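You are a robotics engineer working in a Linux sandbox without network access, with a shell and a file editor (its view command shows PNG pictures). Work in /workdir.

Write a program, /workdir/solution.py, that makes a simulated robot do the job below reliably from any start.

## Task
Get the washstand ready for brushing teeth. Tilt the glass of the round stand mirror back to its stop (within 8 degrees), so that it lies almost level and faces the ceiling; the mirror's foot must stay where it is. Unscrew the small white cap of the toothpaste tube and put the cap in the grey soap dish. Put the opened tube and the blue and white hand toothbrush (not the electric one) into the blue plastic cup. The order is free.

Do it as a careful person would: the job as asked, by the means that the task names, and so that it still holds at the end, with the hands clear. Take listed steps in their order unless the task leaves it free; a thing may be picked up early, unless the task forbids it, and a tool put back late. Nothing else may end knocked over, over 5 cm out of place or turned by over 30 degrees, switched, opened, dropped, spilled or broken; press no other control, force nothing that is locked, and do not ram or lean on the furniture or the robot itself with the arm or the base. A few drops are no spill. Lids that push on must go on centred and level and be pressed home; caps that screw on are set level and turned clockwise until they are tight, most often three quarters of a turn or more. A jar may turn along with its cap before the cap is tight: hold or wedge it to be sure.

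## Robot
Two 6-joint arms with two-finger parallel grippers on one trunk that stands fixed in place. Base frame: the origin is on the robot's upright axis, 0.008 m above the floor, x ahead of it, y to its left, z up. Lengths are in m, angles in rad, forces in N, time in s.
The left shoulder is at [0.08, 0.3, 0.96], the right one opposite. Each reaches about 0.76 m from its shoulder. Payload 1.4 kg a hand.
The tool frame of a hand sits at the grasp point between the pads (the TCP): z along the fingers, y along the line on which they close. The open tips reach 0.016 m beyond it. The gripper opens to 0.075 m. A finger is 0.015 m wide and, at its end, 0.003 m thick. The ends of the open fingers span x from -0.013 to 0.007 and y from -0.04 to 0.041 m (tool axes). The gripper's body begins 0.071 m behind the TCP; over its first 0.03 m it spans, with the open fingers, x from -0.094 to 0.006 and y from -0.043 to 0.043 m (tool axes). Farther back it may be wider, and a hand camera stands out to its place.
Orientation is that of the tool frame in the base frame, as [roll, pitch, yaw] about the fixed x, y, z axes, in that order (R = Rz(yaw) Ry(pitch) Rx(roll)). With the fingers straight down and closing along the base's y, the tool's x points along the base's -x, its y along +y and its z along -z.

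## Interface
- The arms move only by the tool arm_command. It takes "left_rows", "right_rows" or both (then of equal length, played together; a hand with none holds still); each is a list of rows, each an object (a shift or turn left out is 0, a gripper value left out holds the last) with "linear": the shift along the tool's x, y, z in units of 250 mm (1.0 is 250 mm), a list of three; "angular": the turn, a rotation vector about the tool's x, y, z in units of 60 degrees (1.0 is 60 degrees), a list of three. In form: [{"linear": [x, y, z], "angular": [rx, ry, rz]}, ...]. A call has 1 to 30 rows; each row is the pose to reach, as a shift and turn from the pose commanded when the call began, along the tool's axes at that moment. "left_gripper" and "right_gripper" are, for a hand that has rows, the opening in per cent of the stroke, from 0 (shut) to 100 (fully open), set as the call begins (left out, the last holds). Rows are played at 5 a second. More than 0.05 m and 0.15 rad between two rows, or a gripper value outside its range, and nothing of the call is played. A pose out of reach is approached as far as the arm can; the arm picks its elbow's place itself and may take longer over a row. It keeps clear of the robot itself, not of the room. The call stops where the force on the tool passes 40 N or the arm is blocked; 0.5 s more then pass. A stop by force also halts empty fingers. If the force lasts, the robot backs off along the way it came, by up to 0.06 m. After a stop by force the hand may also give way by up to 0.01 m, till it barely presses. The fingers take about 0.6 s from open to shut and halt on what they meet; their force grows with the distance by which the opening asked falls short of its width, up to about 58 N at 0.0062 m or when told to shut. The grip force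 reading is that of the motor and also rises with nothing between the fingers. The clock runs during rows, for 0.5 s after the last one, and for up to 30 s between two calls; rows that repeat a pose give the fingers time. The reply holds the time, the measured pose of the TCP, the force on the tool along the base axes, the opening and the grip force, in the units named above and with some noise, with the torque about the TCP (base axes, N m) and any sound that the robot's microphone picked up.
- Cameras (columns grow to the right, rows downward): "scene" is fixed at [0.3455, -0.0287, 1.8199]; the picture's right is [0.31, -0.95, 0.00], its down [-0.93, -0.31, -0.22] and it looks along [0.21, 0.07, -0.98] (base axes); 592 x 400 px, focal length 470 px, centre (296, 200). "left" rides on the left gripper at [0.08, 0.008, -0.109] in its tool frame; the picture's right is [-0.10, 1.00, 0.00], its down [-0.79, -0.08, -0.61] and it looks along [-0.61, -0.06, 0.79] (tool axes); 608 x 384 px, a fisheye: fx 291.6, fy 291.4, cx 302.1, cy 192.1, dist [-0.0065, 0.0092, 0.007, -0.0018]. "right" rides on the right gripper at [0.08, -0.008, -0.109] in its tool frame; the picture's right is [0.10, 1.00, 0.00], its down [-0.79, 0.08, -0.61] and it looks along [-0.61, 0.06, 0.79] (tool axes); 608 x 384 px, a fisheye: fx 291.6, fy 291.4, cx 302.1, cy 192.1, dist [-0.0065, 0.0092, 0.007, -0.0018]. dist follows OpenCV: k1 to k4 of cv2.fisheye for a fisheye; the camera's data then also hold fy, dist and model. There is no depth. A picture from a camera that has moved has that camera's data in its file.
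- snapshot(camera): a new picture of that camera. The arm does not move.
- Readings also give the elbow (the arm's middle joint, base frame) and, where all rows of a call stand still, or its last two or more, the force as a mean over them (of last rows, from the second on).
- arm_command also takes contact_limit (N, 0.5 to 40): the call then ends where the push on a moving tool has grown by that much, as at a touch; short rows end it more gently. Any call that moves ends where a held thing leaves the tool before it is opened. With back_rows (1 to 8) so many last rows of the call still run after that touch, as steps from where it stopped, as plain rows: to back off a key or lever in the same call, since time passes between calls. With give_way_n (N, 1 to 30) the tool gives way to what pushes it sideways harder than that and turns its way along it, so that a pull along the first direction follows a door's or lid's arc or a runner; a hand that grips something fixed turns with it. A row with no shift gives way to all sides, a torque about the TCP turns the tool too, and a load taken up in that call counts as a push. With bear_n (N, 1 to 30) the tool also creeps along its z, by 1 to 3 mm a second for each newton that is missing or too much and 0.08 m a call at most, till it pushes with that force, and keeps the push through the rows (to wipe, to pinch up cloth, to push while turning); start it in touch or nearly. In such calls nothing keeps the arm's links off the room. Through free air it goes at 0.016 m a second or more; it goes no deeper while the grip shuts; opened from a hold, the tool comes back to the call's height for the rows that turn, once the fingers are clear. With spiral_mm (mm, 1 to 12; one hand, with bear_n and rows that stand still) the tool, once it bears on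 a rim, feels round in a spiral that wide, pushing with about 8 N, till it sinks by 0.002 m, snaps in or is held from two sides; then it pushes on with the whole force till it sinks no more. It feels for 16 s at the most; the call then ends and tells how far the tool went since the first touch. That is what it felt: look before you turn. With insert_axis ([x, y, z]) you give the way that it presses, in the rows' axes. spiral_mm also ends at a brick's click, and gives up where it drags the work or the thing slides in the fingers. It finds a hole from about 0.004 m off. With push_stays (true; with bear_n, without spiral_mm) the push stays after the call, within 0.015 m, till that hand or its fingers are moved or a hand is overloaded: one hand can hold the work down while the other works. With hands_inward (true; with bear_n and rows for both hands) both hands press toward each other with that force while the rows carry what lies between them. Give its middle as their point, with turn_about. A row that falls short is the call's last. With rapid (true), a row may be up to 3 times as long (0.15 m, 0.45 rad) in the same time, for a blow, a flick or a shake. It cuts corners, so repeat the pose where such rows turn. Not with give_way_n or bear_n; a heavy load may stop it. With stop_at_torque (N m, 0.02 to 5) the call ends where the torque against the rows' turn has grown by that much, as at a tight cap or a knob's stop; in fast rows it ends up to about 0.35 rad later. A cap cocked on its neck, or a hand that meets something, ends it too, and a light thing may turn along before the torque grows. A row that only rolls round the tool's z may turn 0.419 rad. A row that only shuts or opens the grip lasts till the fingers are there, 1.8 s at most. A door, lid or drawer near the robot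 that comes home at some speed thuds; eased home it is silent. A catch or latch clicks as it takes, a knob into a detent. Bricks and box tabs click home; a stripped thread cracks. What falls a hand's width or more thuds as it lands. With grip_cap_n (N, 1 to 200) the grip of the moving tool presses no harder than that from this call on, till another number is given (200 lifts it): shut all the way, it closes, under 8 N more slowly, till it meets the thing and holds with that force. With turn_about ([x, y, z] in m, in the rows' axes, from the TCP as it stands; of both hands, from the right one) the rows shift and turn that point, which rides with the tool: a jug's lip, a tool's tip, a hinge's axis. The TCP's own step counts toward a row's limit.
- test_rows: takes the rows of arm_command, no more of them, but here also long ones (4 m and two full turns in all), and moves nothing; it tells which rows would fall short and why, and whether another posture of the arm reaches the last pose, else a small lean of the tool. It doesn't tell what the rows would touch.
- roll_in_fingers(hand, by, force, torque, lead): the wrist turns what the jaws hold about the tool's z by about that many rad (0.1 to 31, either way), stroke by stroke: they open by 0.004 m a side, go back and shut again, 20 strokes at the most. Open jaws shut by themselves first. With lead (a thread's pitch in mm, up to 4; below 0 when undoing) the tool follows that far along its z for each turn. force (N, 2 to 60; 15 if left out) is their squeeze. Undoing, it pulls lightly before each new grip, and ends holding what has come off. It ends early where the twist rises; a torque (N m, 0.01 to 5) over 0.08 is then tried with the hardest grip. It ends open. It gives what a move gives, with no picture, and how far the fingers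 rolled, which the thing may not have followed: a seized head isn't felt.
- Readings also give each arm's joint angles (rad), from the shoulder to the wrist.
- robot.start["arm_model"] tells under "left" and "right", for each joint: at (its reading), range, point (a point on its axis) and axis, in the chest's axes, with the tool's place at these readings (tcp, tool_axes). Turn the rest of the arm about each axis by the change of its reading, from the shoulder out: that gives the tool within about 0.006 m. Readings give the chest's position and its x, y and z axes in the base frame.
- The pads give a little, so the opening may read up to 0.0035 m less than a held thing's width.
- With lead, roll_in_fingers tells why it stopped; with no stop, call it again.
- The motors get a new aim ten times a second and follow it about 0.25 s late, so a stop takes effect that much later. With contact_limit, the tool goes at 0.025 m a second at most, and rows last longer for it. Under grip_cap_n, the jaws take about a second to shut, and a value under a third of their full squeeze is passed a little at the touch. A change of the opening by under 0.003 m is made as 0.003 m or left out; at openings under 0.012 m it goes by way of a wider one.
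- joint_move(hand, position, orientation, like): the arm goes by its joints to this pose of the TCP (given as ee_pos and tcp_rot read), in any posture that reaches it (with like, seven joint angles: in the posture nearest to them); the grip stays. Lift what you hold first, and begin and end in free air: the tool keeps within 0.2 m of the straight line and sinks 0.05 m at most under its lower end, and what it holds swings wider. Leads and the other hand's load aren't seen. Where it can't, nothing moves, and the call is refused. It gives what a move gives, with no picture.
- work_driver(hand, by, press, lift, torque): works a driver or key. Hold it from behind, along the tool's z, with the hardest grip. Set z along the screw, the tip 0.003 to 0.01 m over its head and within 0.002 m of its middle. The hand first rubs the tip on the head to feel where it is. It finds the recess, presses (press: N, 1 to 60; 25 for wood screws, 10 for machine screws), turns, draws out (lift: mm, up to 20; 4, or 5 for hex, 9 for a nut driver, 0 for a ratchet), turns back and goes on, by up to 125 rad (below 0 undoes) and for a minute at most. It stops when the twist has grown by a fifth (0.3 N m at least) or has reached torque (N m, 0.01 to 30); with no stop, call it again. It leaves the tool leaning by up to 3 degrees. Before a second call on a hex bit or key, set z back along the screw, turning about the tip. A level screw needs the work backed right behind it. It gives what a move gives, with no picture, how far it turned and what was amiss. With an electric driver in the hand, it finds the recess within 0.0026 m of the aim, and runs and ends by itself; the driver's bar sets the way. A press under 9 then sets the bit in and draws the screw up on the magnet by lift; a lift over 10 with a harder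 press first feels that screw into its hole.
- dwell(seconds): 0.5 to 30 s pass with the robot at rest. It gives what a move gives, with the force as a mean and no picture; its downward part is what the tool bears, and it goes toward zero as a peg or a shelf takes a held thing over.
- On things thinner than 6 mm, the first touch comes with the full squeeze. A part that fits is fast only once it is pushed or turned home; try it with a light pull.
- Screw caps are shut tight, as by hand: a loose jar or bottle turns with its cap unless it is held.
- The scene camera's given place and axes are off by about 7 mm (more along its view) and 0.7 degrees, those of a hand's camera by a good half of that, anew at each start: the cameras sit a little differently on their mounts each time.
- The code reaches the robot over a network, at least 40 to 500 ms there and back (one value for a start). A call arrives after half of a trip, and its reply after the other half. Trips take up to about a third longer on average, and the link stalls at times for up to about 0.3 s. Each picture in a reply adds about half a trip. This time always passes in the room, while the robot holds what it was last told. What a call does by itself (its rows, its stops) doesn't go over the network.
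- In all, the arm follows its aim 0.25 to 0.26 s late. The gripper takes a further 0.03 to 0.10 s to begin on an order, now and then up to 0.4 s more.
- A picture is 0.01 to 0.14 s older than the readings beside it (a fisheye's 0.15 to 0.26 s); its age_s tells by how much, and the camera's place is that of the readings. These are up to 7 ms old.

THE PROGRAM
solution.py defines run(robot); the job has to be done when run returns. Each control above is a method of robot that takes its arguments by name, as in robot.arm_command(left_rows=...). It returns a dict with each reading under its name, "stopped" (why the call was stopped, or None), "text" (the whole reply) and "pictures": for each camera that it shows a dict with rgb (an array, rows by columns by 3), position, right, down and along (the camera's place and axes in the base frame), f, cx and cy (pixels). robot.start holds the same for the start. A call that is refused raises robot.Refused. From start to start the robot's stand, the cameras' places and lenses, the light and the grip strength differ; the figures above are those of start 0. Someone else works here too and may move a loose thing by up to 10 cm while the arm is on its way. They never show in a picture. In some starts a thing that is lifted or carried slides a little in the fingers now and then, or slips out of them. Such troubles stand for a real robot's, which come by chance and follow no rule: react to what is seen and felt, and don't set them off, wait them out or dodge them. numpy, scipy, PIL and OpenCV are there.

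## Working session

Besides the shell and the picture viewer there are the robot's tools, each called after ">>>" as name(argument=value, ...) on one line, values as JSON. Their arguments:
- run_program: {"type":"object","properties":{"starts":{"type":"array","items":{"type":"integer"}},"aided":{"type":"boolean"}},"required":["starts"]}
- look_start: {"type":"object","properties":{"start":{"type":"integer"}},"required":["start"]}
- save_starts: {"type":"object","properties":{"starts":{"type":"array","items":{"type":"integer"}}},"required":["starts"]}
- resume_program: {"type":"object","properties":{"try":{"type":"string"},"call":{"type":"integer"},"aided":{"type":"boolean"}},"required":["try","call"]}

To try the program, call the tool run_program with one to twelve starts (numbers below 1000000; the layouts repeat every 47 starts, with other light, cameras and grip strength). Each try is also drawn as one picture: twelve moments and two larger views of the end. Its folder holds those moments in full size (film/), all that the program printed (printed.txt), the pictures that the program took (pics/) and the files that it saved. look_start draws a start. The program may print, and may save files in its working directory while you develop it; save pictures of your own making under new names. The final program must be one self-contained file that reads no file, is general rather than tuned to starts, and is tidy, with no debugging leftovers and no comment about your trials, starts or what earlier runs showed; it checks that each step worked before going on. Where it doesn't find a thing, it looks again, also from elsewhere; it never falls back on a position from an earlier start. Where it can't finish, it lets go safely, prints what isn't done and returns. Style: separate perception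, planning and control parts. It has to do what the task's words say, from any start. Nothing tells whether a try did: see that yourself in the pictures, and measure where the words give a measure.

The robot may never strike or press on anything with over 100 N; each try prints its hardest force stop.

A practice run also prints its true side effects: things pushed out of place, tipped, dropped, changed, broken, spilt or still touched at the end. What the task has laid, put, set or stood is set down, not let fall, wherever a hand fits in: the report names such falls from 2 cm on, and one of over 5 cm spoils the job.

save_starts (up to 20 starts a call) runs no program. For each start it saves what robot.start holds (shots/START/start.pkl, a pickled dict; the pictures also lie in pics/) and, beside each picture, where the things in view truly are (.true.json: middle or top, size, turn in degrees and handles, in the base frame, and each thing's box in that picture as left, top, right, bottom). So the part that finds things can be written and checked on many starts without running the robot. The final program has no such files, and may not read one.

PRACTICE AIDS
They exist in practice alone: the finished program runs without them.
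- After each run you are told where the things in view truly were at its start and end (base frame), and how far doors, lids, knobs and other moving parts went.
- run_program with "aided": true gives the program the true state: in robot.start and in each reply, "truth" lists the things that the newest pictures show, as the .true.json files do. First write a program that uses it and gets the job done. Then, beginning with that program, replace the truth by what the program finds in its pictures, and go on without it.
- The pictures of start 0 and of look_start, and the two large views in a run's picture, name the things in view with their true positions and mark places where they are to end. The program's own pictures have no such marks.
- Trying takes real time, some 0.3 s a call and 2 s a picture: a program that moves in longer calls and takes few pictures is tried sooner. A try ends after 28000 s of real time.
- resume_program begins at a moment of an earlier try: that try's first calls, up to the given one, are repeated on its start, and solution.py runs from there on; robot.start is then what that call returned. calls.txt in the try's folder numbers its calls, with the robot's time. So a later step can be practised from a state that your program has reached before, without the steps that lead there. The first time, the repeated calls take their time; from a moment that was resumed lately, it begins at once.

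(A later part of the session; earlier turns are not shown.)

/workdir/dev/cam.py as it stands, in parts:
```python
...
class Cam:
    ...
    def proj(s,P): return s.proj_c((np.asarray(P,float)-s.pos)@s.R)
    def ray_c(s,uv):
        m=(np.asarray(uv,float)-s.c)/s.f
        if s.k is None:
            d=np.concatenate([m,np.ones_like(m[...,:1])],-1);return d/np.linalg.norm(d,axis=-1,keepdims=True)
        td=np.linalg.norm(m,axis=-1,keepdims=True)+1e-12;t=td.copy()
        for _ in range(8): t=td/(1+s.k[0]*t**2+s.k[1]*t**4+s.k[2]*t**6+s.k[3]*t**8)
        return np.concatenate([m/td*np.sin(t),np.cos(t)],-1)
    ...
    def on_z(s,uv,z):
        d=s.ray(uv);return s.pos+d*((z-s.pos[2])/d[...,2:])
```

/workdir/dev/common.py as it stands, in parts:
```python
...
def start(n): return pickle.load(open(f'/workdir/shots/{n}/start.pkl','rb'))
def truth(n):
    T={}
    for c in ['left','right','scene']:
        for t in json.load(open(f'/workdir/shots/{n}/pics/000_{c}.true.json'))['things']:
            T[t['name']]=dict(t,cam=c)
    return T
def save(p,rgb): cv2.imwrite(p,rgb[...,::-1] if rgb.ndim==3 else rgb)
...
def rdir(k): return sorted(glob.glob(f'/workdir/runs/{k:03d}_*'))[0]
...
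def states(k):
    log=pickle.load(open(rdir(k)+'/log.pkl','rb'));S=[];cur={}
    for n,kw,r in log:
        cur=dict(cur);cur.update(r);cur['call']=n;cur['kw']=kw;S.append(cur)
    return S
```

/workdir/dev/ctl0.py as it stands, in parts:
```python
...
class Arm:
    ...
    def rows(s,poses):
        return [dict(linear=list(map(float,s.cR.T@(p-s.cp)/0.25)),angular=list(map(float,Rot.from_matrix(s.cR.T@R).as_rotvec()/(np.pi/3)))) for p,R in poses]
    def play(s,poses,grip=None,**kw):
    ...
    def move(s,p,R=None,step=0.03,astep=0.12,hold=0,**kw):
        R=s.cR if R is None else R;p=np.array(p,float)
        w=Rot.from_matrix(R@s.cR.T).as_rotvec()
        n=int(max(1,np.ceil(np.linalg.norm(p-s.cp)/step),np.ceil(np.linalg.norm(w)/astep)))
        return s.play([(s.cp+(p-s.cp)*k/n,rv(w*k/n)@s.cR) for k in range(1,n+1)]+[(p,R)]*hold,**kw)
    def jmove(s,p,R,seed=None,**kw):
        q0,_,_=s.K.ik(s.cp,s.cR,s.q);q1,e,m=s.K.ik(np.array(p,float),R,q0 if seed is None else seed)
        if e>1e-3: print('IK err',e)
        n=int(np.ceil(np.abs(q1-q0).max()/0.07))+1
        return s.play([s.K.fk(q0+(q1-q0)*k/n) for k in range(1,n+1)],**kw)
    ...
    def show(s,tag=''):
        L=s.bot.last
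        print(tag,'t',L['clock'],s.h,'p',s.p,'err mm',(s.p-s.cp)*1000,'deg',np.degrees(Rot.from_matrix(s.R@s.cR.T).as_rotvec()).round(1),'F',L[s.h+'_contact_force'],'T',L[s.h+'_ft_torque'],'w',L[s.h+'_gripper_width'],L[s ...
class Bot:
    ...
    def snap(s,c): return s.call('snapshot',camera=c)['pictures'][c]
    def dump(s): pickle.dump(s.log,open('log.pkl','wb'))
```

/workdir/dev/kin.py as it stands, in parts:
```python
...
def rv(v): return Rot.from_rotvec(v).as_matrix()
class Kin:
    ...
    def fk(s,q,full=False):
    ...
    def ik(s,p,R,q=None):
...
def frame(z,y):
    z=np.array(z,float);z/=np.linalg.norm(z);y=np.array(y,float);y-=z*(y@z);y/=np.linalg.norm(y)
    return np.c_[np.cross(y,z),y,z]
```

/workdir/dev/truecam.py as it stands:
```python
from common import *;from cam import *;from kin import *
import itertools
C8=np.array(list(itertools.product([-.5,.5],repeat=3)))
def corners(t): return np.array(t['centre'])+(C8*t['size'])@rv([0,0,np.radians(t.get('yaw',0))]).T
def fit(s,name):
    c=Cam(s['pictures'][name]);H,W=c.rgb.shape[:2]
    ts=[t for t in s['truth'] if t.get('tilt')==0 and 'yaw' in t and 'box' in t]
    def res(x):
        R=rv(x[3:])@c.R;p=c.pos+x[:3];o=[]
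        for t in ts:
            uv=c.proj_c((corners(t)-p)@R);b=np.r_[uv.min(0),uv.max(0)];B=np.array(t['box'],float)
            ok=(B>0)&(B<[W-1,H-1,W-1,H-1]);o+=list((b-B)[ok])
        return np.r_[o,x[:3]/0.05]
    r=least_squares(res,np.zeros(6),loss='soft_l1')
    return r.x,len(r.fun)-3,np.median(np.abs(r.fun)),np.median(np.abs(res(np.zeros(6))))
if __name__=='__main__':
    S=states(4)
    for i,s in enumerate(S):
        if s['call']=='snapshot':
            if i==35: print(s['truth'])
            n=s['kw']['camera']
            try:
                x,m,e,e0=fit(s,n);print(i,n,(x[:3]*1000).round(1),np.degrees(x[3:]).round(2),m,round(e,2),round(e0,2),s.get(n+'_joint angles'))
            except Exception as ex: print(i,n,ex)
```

```bash
cd /workdir/dev && python3 -c "
from truecam import *
A={}
for n in range(60):
    s=start(n);o=''
    for c in ['scene','left','right']:
        s['truth']=json.load(open(f'/workdir/shots/{n}/pics/000_{c}.true.json'))['things']
        x,m,e,e0=fit(s,c);o+=f' | {(x[:3]*1000).round(0)} {np.degrees(x[3:]).round(1)} {m} {e:.1f} {e0:.1f}'
        if m>=12:A.setdefault(c,[]).append(np.r_[x[:3]*1000,np.degrees(x[3:])])
    if n<14:print(n,o)
for c in A: print(c,len(A[c]),np.mean(A[c],0),np.std(A[c],0))
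"
```

```text
0  | [104. -69.  71.] [ 4.1  6.  -0.2] 20 2.1 2.9 | [-38.  -5.  75.] [ 9.6  0.4 -1.5] 20 2.2 8.6 | [-29.  35.  50.] [-3.5  3.7 -5.9] 15 0.7 6.5
1  | [  3. -84.  83.] [4.8 2.8 1.3] 24 1.7 5.6 | [-22.  10.   4.] [ 2.9 -3.4 -2.6] 22 1.6 8.4 | [-14.  35.  22.] [-3.2 -0.3 -7.7] 19 2.0 10.8
2  | [  26. -115.  111.] [ 7.   2.  -0.1] 16 2.3 3.5 | [-12.  12.  23.] [1.5 2.8 5.3] 14 1.8 9.7 | [-32.  30.  52.] [-7.7 -1.4 -6.7] 11 1.0 8.5
3  | [141. -43.  95.] [ 2.6  8.  -0.7] 20 1.9 4.5 | [-66.  -3.  40.] [11.4 -6.9  0.1] 20 2.9 7.4 | [-17.  29.  50.] [-2.7  7.3 -5.7] 15 1.5 7.9
4  | [104. -60.  84.] [ 2.2  5.9 -0.9] 20 2.1 6.6 | [-38.   5.  16.] [ 1.  -3.7  1.6] 18 0.8 5.6 | [-35.  32.   6.] [-4.2 -2.7 -7. ] 15 4.4 8.5
5  | [  6. -35.  40.] [1.9 2.4 1.6] 24 1.5 7.7 | [-21.  25.  36.] [0.8 0.6 0.2] 23 2.1 4.6 | [-23.   7.  17.] [-2.   0.5 -0.8] 15 2.6 2.8
6  | [ 46. -57.  51.] [2.7 3.1 1.3] 20 1.6 3.0 | [-22.  26.  41.] [3.1 2.9 1. ] 19 1.8 7.9 | [-59.  30.  -7.] [-3.3 -6.5 -2.3] 11 0.9 6.9
7  | [ 17. -39.  63.] [1.7 2.2 0.8] 24 1.3 3.4 | [-25.  12.   7.] [ 1.3 -3.2 -1.3] 23 1.4 5.9 | [-40.  18.  -2.] [-1.  -2.2 -3.6] 15 1.5 8.0
8  | [ -5. -54.  93.] [4.5 1.7 0.5] 20 1.9 4.1 | [-45.   6.  42.] [2.8 2.1 3.6] 18 1.9 4.1 | [-32.  18.  13.] [-2.3  0.6 -5. ] 19 4.5 7.1
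9  | [ 130. -124.   13.] [6.3 6.1 0.3] 16 1.1 5.3 | [-70. -11.  40.] [ 5.  -1.4  6.3] 14 1.4 6.7 | [-56.  19.  -8.] [-1.7 -5.4 -3.5] 15 1.4 4.5
10  | [ 60. -25.  45.] [1.6 3.3 1.2] 24 1.5 4.8 | [25. 72. 12.] [-1.1  3.1 -4.3] 22 1.2 3.7 | [-34.  57.  72.] [-10.    4.4  -8.5] 19 1.8 8.5
11  | [   8. -111.  130.] [6.1 1.8 0.6] 24 2.1 5.2 | [-18.   5.  36.] [2.  1.7 2.5] 21 1.7 5.8 | [-15.  25.  27.] [-4.8  2.7 -6.2] 19 4.1 10.4
12  | [ 14. -29.  16.] [ 2.6  0.8 -0.3] 24 0.9 5.3 | [-28.  26.  21.] [ 3.5 -0.2 -2.1] 23 2.5 9.2 | [-18.  -3. -13.] [ 1.6 -5.7  1.9] 20 1.8 7.7
13  | [   5. -107.  114.] [5.6 1.  1.7] 24 2.0 4.6 | [-21.  14.  51.] [3.5 3.3 0.9] 21 2.5 5.5 | [-8. 20. 39.] [-1.8  6.6 -5.5] 15 1.4 8.8
scene 60 [ 53.397  -65.57    69.9994   3.6025   3.4323   0.5262] [37.1331 43.0072 37.5867  2.3803  1.9302  0.9312]
left 60 [-34.3941   8.7387  40.8776   4.096   -0.3272   1.1442] [25.1826 38.0965 23.5782  4.4836  3.2889  3.5024]
right 45 [-29.1251  22.7829  27.3673  -2.9054   0.404   -4.51  ] [15.8699 16.8136 22.9645  2.7782  4.1543  2.9552]
```

```bash
cd /workdir/dev && cat > aik.py <<'E'
import numpy as np
from kin import *
LIM=np.array([[-2.583,3.019],[-1.536,2.059],[0.035,3.054],[-1.536,1.536],[0.035,3.107],[-2.059,2.059]])
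def aik(side,p,R):
    """side=+1 left,-1 right. vectorised; returns q (right-arm sign conv.), reach slack"""
    z=R[...,2];x=R[...,0]
    w=p-0.1662*z-0.044*x-np.array([0.06,0.3*side,0.96])
    az=np.arctan2(w[...,1],w[...,0]);c,s=np.cos(az),np.sin(az)
    er=np.stack([c,s,0*c],-1);et=np.stack([-s,c,0*c],-1)
    zr=(z*er).sum(-1);zt=(z*et).sum(-1)
    pit=np.arctan2(-z[...,2],zr)
    q5=np.pi/2-np.arcsin(np.clip(zt,-1,1))
    up=er*np.sin(pit)[...,None]+np.array([0,0,1])*np.cos(pit)[...,None]
    x0=-up;y0=np.cross(z,x0)
    q6=np.arctan2((x*y0).sum(-1),(x*x0).sum(-1))
    r=np.hypot(w[...,0],w[...,1])-0.02-0.0741*np.cos(pit);h=w[...,2]+0.0741*np.sin(pit)
    a,b=0.264,np.hypot(0.245,0.06);d=np.hypot(r,h)
    slack=a+b-d;d=np.minimum(d,a+b-1e-9)
    q2=np.arctan2(r,h)-np.arccos(np.clip((a*a+d*d-b*b)/(2*a*d),-1,1))
    q3=np.pi-np.arccos(np.clip((a*a+b*b-d*d)/(2*a*b),-1,1))+np.arctan2(0.06,0.245)
    q4=pit-(q2+q3-np.pi/2)
    return np.stack([az,q2,q3,q4,q5,q6],-1),slack
def margin(side,p,R):
    q,sl=aik(side,p,R);m=np.minimum(q-LIM[:,0],LIM[:,1]-q).min(-1)
    return np.minimum(sl,m*0.1),q
HP=np.array([[x,sy*y,z] for sy in(-1,1) for x,y,z in [(0.005,0.02,0.016),(-0.008,0.02,0.016)]]+[[x,sy*y,z] for sy in(-1,1) for x,y,z in [(-0.1,0.05,-0.05),(0.005,0.05,-0.05),(0.1,0.02,-0.116),(0.082,0.02,-0.1),(-0.094,0.05,-0.1)]])
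def clear(R):
    d=(HP@np.swapaxes(R,-1,-2))[...,2];return d[...,4:].min(-1)-d[...,:4].min(-1)
E
cat > reach.py <<'E'
from common import *;from aik import *
K=Kin(start(0)['arm_model']['right'])
q=np.array([0.3,0.8,1.2,0.5,1.0,0.7]);print(aik(-1,*K.fk(q)))
def grasps(a):  # a: direction top->bottom end, horizontal
    G=[]
    for flip in (1,-1):
        for t in range(-60,61,5):
            for ro in range(-20,21,5):
                z=np.sin(np.radians(t))*a+np.cos(np.radians(t))*np.array([0,0,-1.])
                R=rv(a*np.radians(ro))@frame(z,flip*np.cross([0,0,1],a))
                if clear(R)>0.012:G.append((flip,t,ro,R))
    return np.array([g[:3] for g in G]),np.array([g[3] for g in G])
for n in list(range(0,47,2)):
    T=truth(n);o=f'{n:2d}'
    cup=np.array(T['plastic cup']['centre']);zt=cup[2]-0.05
    for name in ['toothpaste tube','spare toothbrush']:
        c=np.array(T[name]['centre']);y=np.radians(T[name]['yaw']+(90 if 'tube' in name else 0));a=-np.array([np.cos(y),np.sin(y),0])
        half=0.072 if 'tube' in name else 0.095
        L=0.115
        p=c+a*(half-L);p[2]=zt+0.016
        P,R=grasps(a);m,q=margin(-1,p,R)
        best=np.full(len(P),-1.);by=np.zeros(len(P))
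        up=rv(np.cross(a,[0,0,-1])*np.pi/2)
        for yaw in range(0,360,10):
            R2=rv([0,0,np.radians(yaw)])@up@R
            m2=np.minimum(margin(-1,np.r_[cup[:2],zt+0.115+L],R2)[0],margin(-1,np.r_[cup[:2],zt+L+0.005],R2)[0])
            by=np.where(m2>best,np.degrees(np.arctan2(R2[:,1,2],R2[:,0,2])),by);best=np.maximum(best,m2)
        for lim in (0,20):
            ok=np.abs(P[:,2])<=lim
            sc=np.where(ok,np.minimum(m,best),-1);i=sc.argmax()
            o+=f' | {m[ok].max()*1000:4.0f} {sc[i]*1000:4.0f} {P[i]} {by[i]:4.0f}'
        if 'tube' in name:
            p=c+a*0.0;p[2]=zt+0.016;m,q=margin(1,p,R)
            for lim in (0,20):
                sc=np.where(np.abs(P[:,2])<=lim,m,-1);i=sc.argmax();o+=f' L {sc[i]*1000:4.0f} {P[i]}'
        o+=' ##'
    print(o)
E
python3 reach.py
```

```text
(array([0.3001, 0.8001, 1.1995, 0.5003, 1.0001, 0.7001]), np.float64(0.05822488540412618))
 0 |   37   -7 [ 1 35  0]  -51 |   84   -1 [  1  30 -20]  -51 L  -30 [ -1 -50   0] L   44 [ -1 -45 -20] ## |   72   21 [-1 25  0]   12 |   97   22 [-1 25 10]   12 ##
 2 |   12   -0 [-1 25  0]    4 |   74   16 [ -1  25 -15]   -1 L  -53 [ -1 -50   0] L    9 [ -1 -45 -20] ## |   37   36 [-1 25  0]   -3 |   82   50 [ -1  25 -15]    2 ##
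 4 |   57   13 [-1 25  0]   -3 |   96   14 [-1 25  5]   -8 L  -76 [ -1 -50   0] L  -12 [ -1 -45 -20] ## |   67   47 [-1 25  0]   -0 |   92   47 [-1 25  5]   -5 ##
 6 |   13   -9 [-1 25  0]    6 |   60   -7 [ -1  25 -15]    1 L  -85 [ -1 -50   0] L   -9 [ -1 -40 -20] ## |   57   19 [-1 25  0]    8 |   94   20 [-1 25  5]    3 ##
 8 |   75   10 [ 1 35  0]  -67 |  103   15 [ 1 20 -5]  -72 L  -86 [ -1 -50   0] L  -19 [ -1 -45 -20] ## |   77   39 [-1 25  0]  -15 |   98   40 [-1 25 10]  -15 ##
10 |   71   10 [ 1 25  0]   74 |  111   10 [ 1 25  0]   74 L   41 [ -1 -50   0] L   86 [ -1 -25 -20] ## |   86   27 [-1 25  0]    7 |  102   29 [-1 25 15]   12 ##
12 |   79   12 [ 1 40  0]   61 |  114   19 [ 1 25 -5]   66 L  -72 [ -1 -50   0] L    2 [ -1 -45 -20] ## |   96   18 [ 1 15  0]  -67 |  108   20 [-1 25 15]   18 ##
14 |   53    6 [-1 25  0]    3 |  102    6 [ -1  25 -15]    8 L   -7 [ -1 -50   0] L   58 [ -1 -45 -20] ## |   73   39 [-1 25  0]    6 |   95   40 [-1 25 10]    6 ##
16 |   88   24 [ 1 25  0]  -66 |  114   24 [  1  25 -20]  -66 L  -36 [ -1 -50   0] L   34 [ -1 -45 -20] ## |   88   28 [-1 25  0]   17 |  105   29 [-1 25 15]  -18 ##
18 |   94   30 [ 1 25  0]   75 |  122   32 [  1  20 -20]   75 L    8 [ -1 -50   0] L   74 [ -1 -30 -20] ## |  101   32 [ 1 20  0]  -62 |  114   32 [  1  20 -20]  -62 ##
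20 |   86   27 [ 1 25  0]   63 |  111   27 [ 1 25  0]   63 L  -50 [ -1 -50   0] L   18 [ -1 -45 -20] ## |   84   34 [-1 25  0]   16 |  104   35 [-1 25 15]  -19 ##
22 |   16    3 [-1 25  0]    4 |   77   14 [ -1  25 -15]   -1 L  -45 [ -1 -50   0] L   18 [ -1 -45 -20] ## |   46   44 [-1 25  0]    6 |   84   46 [-1 25 -5]    1 ##
24 |   14   -8 [-1 25  0]   11 |   61   -6 [ -1  25 -15]    6 L  -34 [ -1 -50   0] L   39 [ -1 -45 -20] ## |   54   23 [-1 25  0]   14 |   90   24 [-1 25  5]    9 ##
26 |   25    5 [-1 25  0]    2 |   81    5 [ -1  25 -15]    7 L  -39 [ -1 -50   0] L   29 [ -1 -45 -20] ## |   62   35 [-1 25  0]    4 |   90   36 [-1 25  5]    9 ##
28 |  -11  -27 [-1 25  0]   13 |   40   -0 [ -1  25 -15]    8 L  -49 [ -1 -50   0] L   22 [ -1 -45 -20] ## |   25   17 [-1 25  0]    6 |   82   30 [-1 25 -5]   11 ##
30 |   67   12 [ 1 35  0]  -48 |  110   13 [  1  20 -15]  -53 L   38 [ -1 -50   0] L   82 [ -1 -10 -20] ## |   90   15 [-1 25  0]    5 |  106   18 [-1 20 20]   35 ##
32 |   76   13 [ 1 35  0]  -68 |  105   16 [  1  20 -15]  -73 L  -90 [ -1 -50   0] L  -22 [ -1 -45 -20] ## |   78   39 [-1 25  0]    5 |   99   40 [-1 25 10]    5 ##
34 |   67    8 [ 1 30  0]  -65 |  103    9 [ 1 15 -5]  -70 L  -75 [ -1 -50   0] L   -7 [ -1 -45 -20] ## |   75   39 [-1 25  0]   -2 |   97   40 [-1 25 10]   -2 ##
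36 |    9   -5 [-1 25  0]    4 |   66    7 [ -1  25 -15]    9 L  -37 [ -1 -50   0] L   30 [ -1 -45 -20] ## |   41   36 [-1 25  0]    7 |   83   39 [-1 25 -5]    2 ##
38 |   37    5 [-1 25  0]   -2 |   92    5 [ -1  25 -15]    3 L  -69 [ -1 -50   0] L   -1 [ -1 -45 -20] ## |   71   35 [-1 25  0]   -0 |   92   36 [-1 25  5]    5 ##
40 |   71   11 [ 1 25  0]  -60 |  107   12 [  1  20 -10]   70 L  -12 [ -1 -50   0] L   55 [ -1 -45 -20] ## |   83   32 [-1 25  0]   12 |  100   33 [-1 25 15]   -3 ##
42 |   65    7 [ 1 25  0]  -67 |  104    8 [  1  15 -20]   63 L  -92 [ -1 -50   0] L  -22 [ -1 -45 -20] ## |   78   35 [-1 25  0]   -5 |   97   35 [-1 25 10]   -5 ##
44 |   38    3 [-1 25  0]    1 |   92    4 [ -1  25 -15]    6 L  -35 [ -1 -50   0] L   33 [ -1 -45 -20] ## |   68   36 [-1 25  0]    4 |   91   36 [-1 25  5]    9 ##
46 |   75   10 [ 1 30  0]  -57 |  105   12 [ 1 30 -5]   68 L   13 [ -1 -50   0] L   77 [ -1 -45 -20] ## |   78   37 [-1 25  0]   -5 |   99   38 [-1 25 15]   10 ##
```

```bash
cd /workdir/dev && cat > mosaic.py <<'E'
from common import *;from cam import *;from kin import *
def stand(T):
    m=np.array(T['stand mirror']['centre']);c=np.array(T['plastic cup']['centre']);d=(m-c)[:2]
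    yaw=np.arctan2(d[1],d[0])-np.radians(96.51-1.85)
    zt=np.mean([T[k]['foot_top_z'][0] for k in ['stand mirror','plastic cup','soap dish']])
    return np.r_[m[:2],zt],rv([0,0,yaw])
X0,Y0,RES=-0.2,-0.85,0.001
gx,gy=np.meshgrid(X0+RES*np.arange(800),Y0+RES*np.arange(1300),indexing='ij');G=np.stack([gx,gy,0*gx],-1)
def warp(c,o,R,G=G):
    uv=c.proj(o+G@R.T).astype(np.float32)
    im=cv2.remap(c.rgb,uv[...,0],uv[...,1],cv2.INTER_CUBIC)
    return im
def band(im,s1=1.5,s2=10):
    g=im.astype(np.float32).mean(-1);med=np.percentile(g[g>20],70)
    sat=(im.max(-1).astype(np.float32)-im.min(-1))/(g+1)
    m=cv2.erode(((g>0.55*med)&(sat<0.28)&(g<250)).astype(np.uint8),np.ones((9,9))).astype(np.float32)
    l=np.log(g+1)*m
    B=lambda a,s:cv2.GaussianBlur(a,(0,0),s)
    return np.clip((B(l,s1)/(B(m,s1)+1e-3)-B(l,s2)/(B(m,s2)+1e-3))*m,-0.06,0.06),m
def register(c,o,R,ref,rads=(40,10,4),P=32,verbose=False):
    c=Cam(dict(position=c.pos,right=c.R[:,0],down=c.R[:,1],along=c.R[:,2],f=c.f[0],fy=c.f[1],cx=c.c[0],cy=c.c[1],dist=c.k,rgb=c.rgb))
    for rad in rads:
        b,m=band(warp(c,o,R));A=[];Bp=[]
        for i in range(P+rad,800-P-rad,20):
            for j in range(P+rad,1300-P-rad,20):
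                if m[i-P:i+P,j-P:j+P].mean()<0.6:continue
                W=o+R@G[i,j]
                if c.k is not None and np.linalg.norm(W-c.pos)>3*(c.pos[2]-o[2]):continue
                r=cv2.matchTemplate(ref[i-P-rad:i+P+rad,j-P-rad:j+P+rad],b[i-P:i+P,j-P:j+P],cv2.TM_CCORR_NORMED)
                a,d=np.unravel_index(r.argmax(),r.shape)
                if r[a,d]<0.4 or min(a,d)==0 or max(a,d)==2*rad:continue
                da=0.5*(r[a-1,d]-r[a+1,d])/(r[a-1,d]+r[a+1,d]-2*r[a,d]);dd=0.5*(r[a,d-1]-r[a,d+1])/(r[a,d-1]+r[a,d+1]-2*r[a,d])
                A.append(c.ray_c(c.proj(W)));Bp.append(o+R@(G[i,j]+RES*np.array([a+da-rad,d+dd-rad,0])))
        if len(A)<8:return None,0,9
        A=np.array(A);Bp=np.array(Bp)
        def res(x):
            d=A@(rv(x[3:])@c.R).T;p=c.pos+x[:3]
            return np.r_[((p+d*((o[2]-p[2])/d[:,2:]))-Bp)[:,:2].ravel()*1000,x[:3]*20]
        x=least_squares(res,np.zeros(6),loss='cauchy',f_scale=rad/4).x
        r=least_squares(res,x,loss='cauchy',f_scale=max(0.7,rad/10));x=r.x
        c.R=rv(x[3:])@c.R;c.pos=c.pos+x[:3]
    return c,len(A),np.median(np.abs(r.fun))
if __name__=='__main__':
    D=[]
    for n in range(60):
        T=truth(n);o,R=stand(T);D.append([Cam(start(n)['pictures']['scene']),o,R])
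        if n<6:print(n,[((np.array(T[k]['centre'])-o)@R).round(4) for k in ['toothpaste tube','toothpaste tube cap','spare toothbrush','plastic cup','soap dish']])
    C0=[d[0] for d in D]
    ref=band(warp(*D[21]))[0]
    for it in range(2):
        S=0;W=0;I=0;IW=0;E=[]
        for d,c0 in zip(D,C0):
            c,k,e=register(*d,ref,rads=(40,6) if it==0 else (6,3))
            if c is None or e>1:print('bad',k,e);continue
            d[0]=c;im=warp(*d);b,m=band(im);S=S+b;W=W+m;v=(im.max(-1)>0)[...,None];I=I+im*1.0;IW=IW+v
            Q=np.array([[0,0,0],[0,-0.5,0],[0.3,-0.25,0]]);Pw=d[1]+Q@d[2].T
            E.append(((c0.on_z(c.proj(Pw),d[1][2])-Pw)@d[2])[:,:2].ravel()*1000)
        ref=(S/(W+1)).astype(np.float32);print(np.mean(E,0),np.std(E,0),np.abs(E-np.mean(E,0)).max(0))
    np.savez('mosaic.npz',ref=ref,rgb=(I/(IW+1e-3)).astype(np.uint8),E=E)
    save('/workdir/pics/z.png',np.vstack([(I/(IW+1e-3)).astype(np.uint8)[:600][::-1,::-1],np.dstack([np.clip(128+ref*3000,0,255).astype(np.uint8)[:600][::-1,::-1]]*3)]))
E
time python3 mosaic.py
```

```text
0 [array([-0.0196, -0.2665,  0.006 ]), array([-0.0361, -0.343 ,  0.011 ]), array([-0.0987, -0.33  ,  0.009 ]), array([ 0.0415, -0.5096,  0.05  ]), array([ 0.0511, -0.3698,  0.012 ])]
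1 [array([-0.0197, -0.2666,  0.006 ]), array([-0.0367, -0.3429,  0.011 ]), array([-0.0994, -0.3305,  0.009 ]), array([ 0.0416, -0.5105,  0.05  ]), array([ 0.0507, -0.3697,  0.012 ])]
2 [array([-0.0192, -0.2665,  0.005 ]), array([-0.0357, -0.3432,  0.01  ]), array([-0.0987, -0.3302,  0.008 ]), array([ 0.0415, -0.5096,  0.05  ]), array([ 0.0509, -0.3698,  0.012 ])]
3 [array([-0.0192, -0.2675,  0.006 ]), array([-0.0358, -0.343 ,  0.011 ]), array([-0.0984, -0.3308,  0.009 ]), array([ 0.0415, -0.5097,  0.05  ]), array([ 0.0513, -0.37  ,  0.012 ])]
4 [array([-0.0191, -0.2662,  0.006 ]), array([-0.0363, -0.3424,  0.011 ]), array([-0.0984, -0.3301,  0.009 ]), array([ 0.0415, -0.5096,  0.05  ]), array([ 0.051 , -0.3695,  0.012 ])]
5 [array([-0.0191, -0.2671,  0.006 ]), array([-0.0366, -0.3433,  0.011 ]), array([-0.0987, -0.3307,  0.009 ]), array([ 0.0415, -0.5097,  0.05  ]), array([ 0.0506, -0.3707,  0.012 ])]
bad 0 9
[2.9606 4.2726 0.9787 5.0334 1.948  3.4907] [10.4929  9.6312  9.8884 11.0859 12.6302 10.7411] [27.21   29.7049 27.6478 25.1981 38.4068 31.328 ]
bad 0 9
[2.9504 4.2823 0.9574 5.0603 1.9344 3.4986] [10.4861  9.6217  9.8905 11.0672 12.6323 10.7302] [27.197  29.7241 27.753  25.1736 38.496  31.3008]
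real	3m22.051s
user	3m42.713s
sys	0m4.746s
```

View /workdir/pics/z.png

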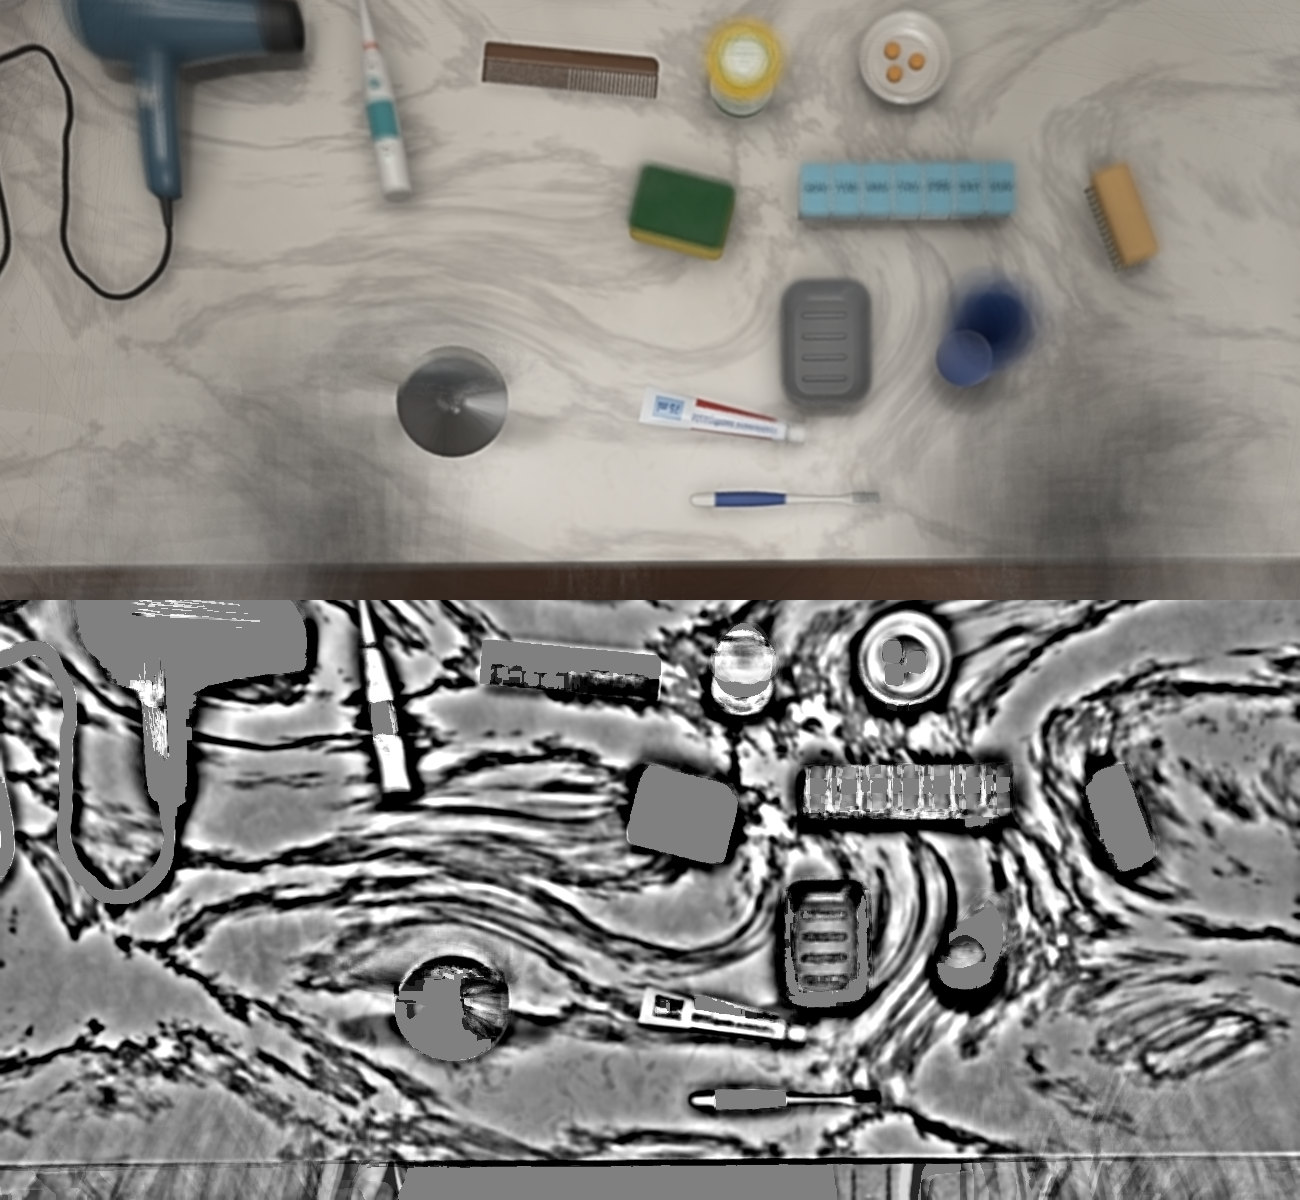

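```bash
cd /workdir/dev && cat > fixmos.py <<'E'
from mosaic import *
M=np.load('mosaic.npz');rgb=M['rgb'];g=rgb.mean(-1)
for name,c,r,thr in [('foot',(0,0),70,135),('dish',(0.051,-0.37),68,135)]:
    i,j=int((c[0]-X0)/RES),int((c[1]-Y0)/RES)
    m=(g[i-r-5:i+r+5,j-r:j+r]<thr).astype(np.uint8);cs=max(cv2.findContours(m,0,1)[0],key=cv2.contourArea);print(name,cv2.minAreaRect(cs),(r,r+5))
E=M['E'].mean(0).reshape(3,2);Q=np.array([[0,0],[0,-0.5],[0.3,-0.25]]);px=(Q-[X0,Y0])/RES
A=cv2.getAffineTransform(px[:,::-1].astype(np.float32),(px+E-[0,0.7])[:,::-1].astype(np.float32));print(A)
np.savez('mosaic2.npz',ref=cv2.warpAffine(M['ref'],A,(1300,800)),rgb=cv2.warpAffine(rgb,A,(1300,800)))
E
python3 fixmos.py; cat > handerr.py <<'E'
from mosaic import *
import sys
ref=np.load('/workdir/dev/mosaic2.npz')['ref']
def truecams(k,n):
    f=rdir(k)+'/truecams.pkl' if not isinstance(k,str) else k
    f='/workdir/dev/tc_%d.pkl'%k
    if os.path.exists(f):return pickle.load(open(f,'rb'))
    o,R=stand(truth(n));out={}
    for i,s in enumerate(states(k)):
        h=s['kw'].get('camera')
        if h in('left','right'):
            c0=Cam(s['pictures'][h]);c,m,e=register(c0,o,R,ref,P=20,rads=(40,12,4,3))
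            if c is not None: c.rgb=None;out[i]=(c,m,e)
    pickle.dump(out,open(f,'wb'));return out
if __name__=='__main__':
    k,n=int(sys.argv[1]),int(sys.argv[2]);S=states(k)
    for i,(c,m,e) in truecams(k,n).items():
        s=S[i];h=s['kw']['camera'];c0=Cam(s['pictures'][h]);p=np.array(s[h+'_ee_pos']);Rt=Rot.from_euler('xyz',s[h+'_tcp_rot']).as_matrix()
        D=c.R@c0.R.T;w=Rot.from_matrix(D).as_rotvec();dp=c.pos+D@(p-c0.pos)-p
        print(i,h[0],m,'%.2f'%e,'base',(dp*1000).round(1),np.degrees(w).round(1),'tool',(dp@Rt*1000).round(1),np.degrees(w@Rt).round(1),np.array(s[h+'_joint angles'])[J].round(2))
E
time python3 handerr.py 4 0
```

```text
foot ((70.83845520019531, 71.59583282470703), (110.86026000976562, 119.34622192382812), 74.84593200683594) (70, 75)
dish ((60.60520553588867, 72.70928955078125), (143.31382751464844, 95.89134979248047), 87.27368927001953) (68, 73)
[[ 0.9984 -0.0039  5.6866]
 [ 0.004   0.9999 -0.4247]]
16 r 77 0.58 base [-2.5 -5.2 -9.7] [-0.3  2.4  0.4] tool [ 1.  -9.7 -5.7] [1.  0.4 2.2] [ 0.19  0.28  2.23 -0.94  0.48  1.56]
21 r 49 0.49 base [-14.   -8.3 -18.2] [ 0.2 -0.4  0.6] tool [ 11.1 -18.2 -12. ] [-0.3  0.6 -0.4] [ 0.19  0.28  2.23 -0.95  0.48  1.57]
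25 r 41 0.78 base [-25.8  -9.6 -24.7] [ 0.6 -3.   0.5] tool [ 22.  -24.7 -16.6] [-1.4  0.5 -2.7] [ 0.19  0.28  2.23 -0.95  0.48  1.57]
33 r 18 0.44 base [-25.5 -28.  -21.8] [ 4.4 -2.6 -1.2] tool [38.4 20.8 -1.6] [ 2.2 -4.7  0.3] [ 0.47  1.03  0.57  1.09  1.16 -0.82]
35 r 14 0.28 base [-20.9 -19.8 -12.1] [ 2.7 -2.6 -1.8] tool [25.8 17.3 -3.5] [ 2.7 -3.1  0.6] [ 0.48  1.12  0.58  1.01  1.16 -0.83]
40 r 28 0.55 base [ -6.9 -17.1   0.5] [-1.6  0.5 -0.3] tool [ 15.1   3.5 -10.1] [-0.   1.7  0.3] [ 0.46  0.78  1.17  0.8   1.16 -0.85]
42 r 43 0.45 base [ -1.2 -13.5  -3.4] [-1.8  3.8 -0. ] tool [13.2 -1.2 -4.3] [-2.9  2.5  1.7] [ 0.46  0.8   1.3   0.63  1.16 -0.85]
45 r 358 0.29 base [-5.2 -5.2 -9.3] [-0.2  3.3  0.3] tool [10.  -5.9  2.6] [-0.1  3.3  0.4] [0.3  0.71 1.14 0.58 1.55 0.22]
47 l 26 0.66 base [-36.7  14.  -21.7] [-1.7 -5.3 -1.9] tool [ 41.4  13.9 -10. ] [ 2.5 -5.3  0.1] [0.   0.14 1.88 0.35 1.57 0.  ]
49 l 144 0.28 base [ -2.4  -2.1 -11.6] [ 0.5  6.1 -1.1] tool [ 8.8 -2.1  8. ] [0.2 6.1 1.2] [-0.    0.33  1.91  0.27  1.57  0.  ]
real	0m16.671s
user	0m16.000s
sys	0m1.137s
```

```bash
cd /workdir/dev && cat > ex2.py <<'E'
HP=np.array([[x,sy*y,z] for sy in(-1,1) for x,y,z in [(0.005,0.04,0.016),(-0.1,0.07,-0.05),(0.005,0.07,-0.05),(0.1,0.02,-0.116),(-0.094,0.05,-0.1),(-0.11,0.06,-0.2),(0.02,0.06,-0.2)]])
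def run(robot):
    b=Bot(robot);L,R=b.L,b.R
    T={t['name']:t for t in robot.start['truth']}
    piv=np.array(T['tilting mirror glass']['pivot']);ax=np.array(T['tilting mirror glass']['axis']);zt=piv[2]-0.118
    rng=np.random.default_rng(int(piv[0]*1e4))
    def ok(A,q):
        p,Rm=A.K.fk(q);P=p+HP@Rm.T
        near=np.linalg.norm(P[:,:2]-piv[:2],axis=1)<0.16
        s=1 if A is L else -1
        return (P[:,2]>zt+np.where(near,0.225,0.135)).all() and (P[:,1]*s>-0.08).all() and (P[:,0]>0.22).all()
    park=frame([1,0,-0.8],[0,1,0])
    for A,s in((L,1),(R,-1)):
        A.move([0.38,0.3*s,0.98],frame([0.3,0,-1],[0,1,0]));A.jmove([0.38,0.42*s,1.12],park)
    b.snap('scene')
    for A,s in((L,1),(R,-1)):
        qp=A.q;q=qp
        for k in range(24):
            while 1:
                n=rng.uniform([-0.3,-0.2,0.5,-1.2,0.3,-1.9],[0.8,1.2,2.4,1.3,2.6,1.9]);p,Rm=A.K.fk(n)
                c=p+Rm@[0.08,0,-0.109];d=Rm@[-0.25,0,0.97]
                if d[2]>-0.55 or c[2]>zt+0.33:continue
                h=c+d*(zt-c[2])/d[2]
                if not(piv[0]-0.03<h[0]<piv[0]+0.25 and piv[1]-0.7<h[1]<piv[1]+0.2):continue
                if all(ok(A,q+(n-q)*t) for t in np.linspace(0.1,1,15)) and (k<23 or all(ok(A,qp+(n-qp)*t) for t in np.linspace(0.1,1,15))):break
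            q0,_,_=A.K.ik(A.cp,A.cR,q);m=int(np.ceil(np.abs(n-q0).sum()/0.14))+1
            ps=[A.K.fk(q0+(n-q0)*j/200) for j in range(1,201)];rows=[];lp,lR=A.cp,A.cR
            for j,(pp,RR) in enumerate(ps):
                if j==199 or np.linalg.norm(pp-lp)>0.04 or Rot.from_matrix(RR@lR.T).magnitude()>0.12:rows.append((pp,RR));lp,lR=pp,RR
            A.play(rows+[rows[-1]]*2);q=n;b.snap(A.h)
        A.jmove([0.38,0.42*s,1.12],park,seed=qp)
    # mirror
    f=np.cross(ax,[0,0,1]);Rm=frame(f*1.1-[0,0,1],ax);up=np.array([0,0,1.])
    def tip(a,r,off):
        a=np.radians(a);u=up*np.cos(a)+f*np.sin(a);nn=-f*np.cos(a)+up*np.sin(a)
        return piv+u*r+nn*off-Rm[:,2]*0.016+[0,0,0.011]
    L.jmove(tip(0,0.15,0.1),Rm,grip=25);L.move(tip(0,0.05,0.04));L.show();b.snap('left')
    for a in range(0,96,10):
        r=L.move(tip(a,0.05,0.006),step=0.004);L.show(a);b.snap('left')
        print([(t['name'],t['centre'],t.get('now'),t.get('tilt')) for t in b.last['truth'] if 'mirror' in t['name']])
    L.move(L.cp+[-0.06,0,0.06]);L.move(L.cp+[-0.12,0,0.0]);b.snap('left');b.snap('scene')
    b.dump()
E
cat kin.py ctl0.py ex2.py > ../solution.py
```

```text
(no output)
```

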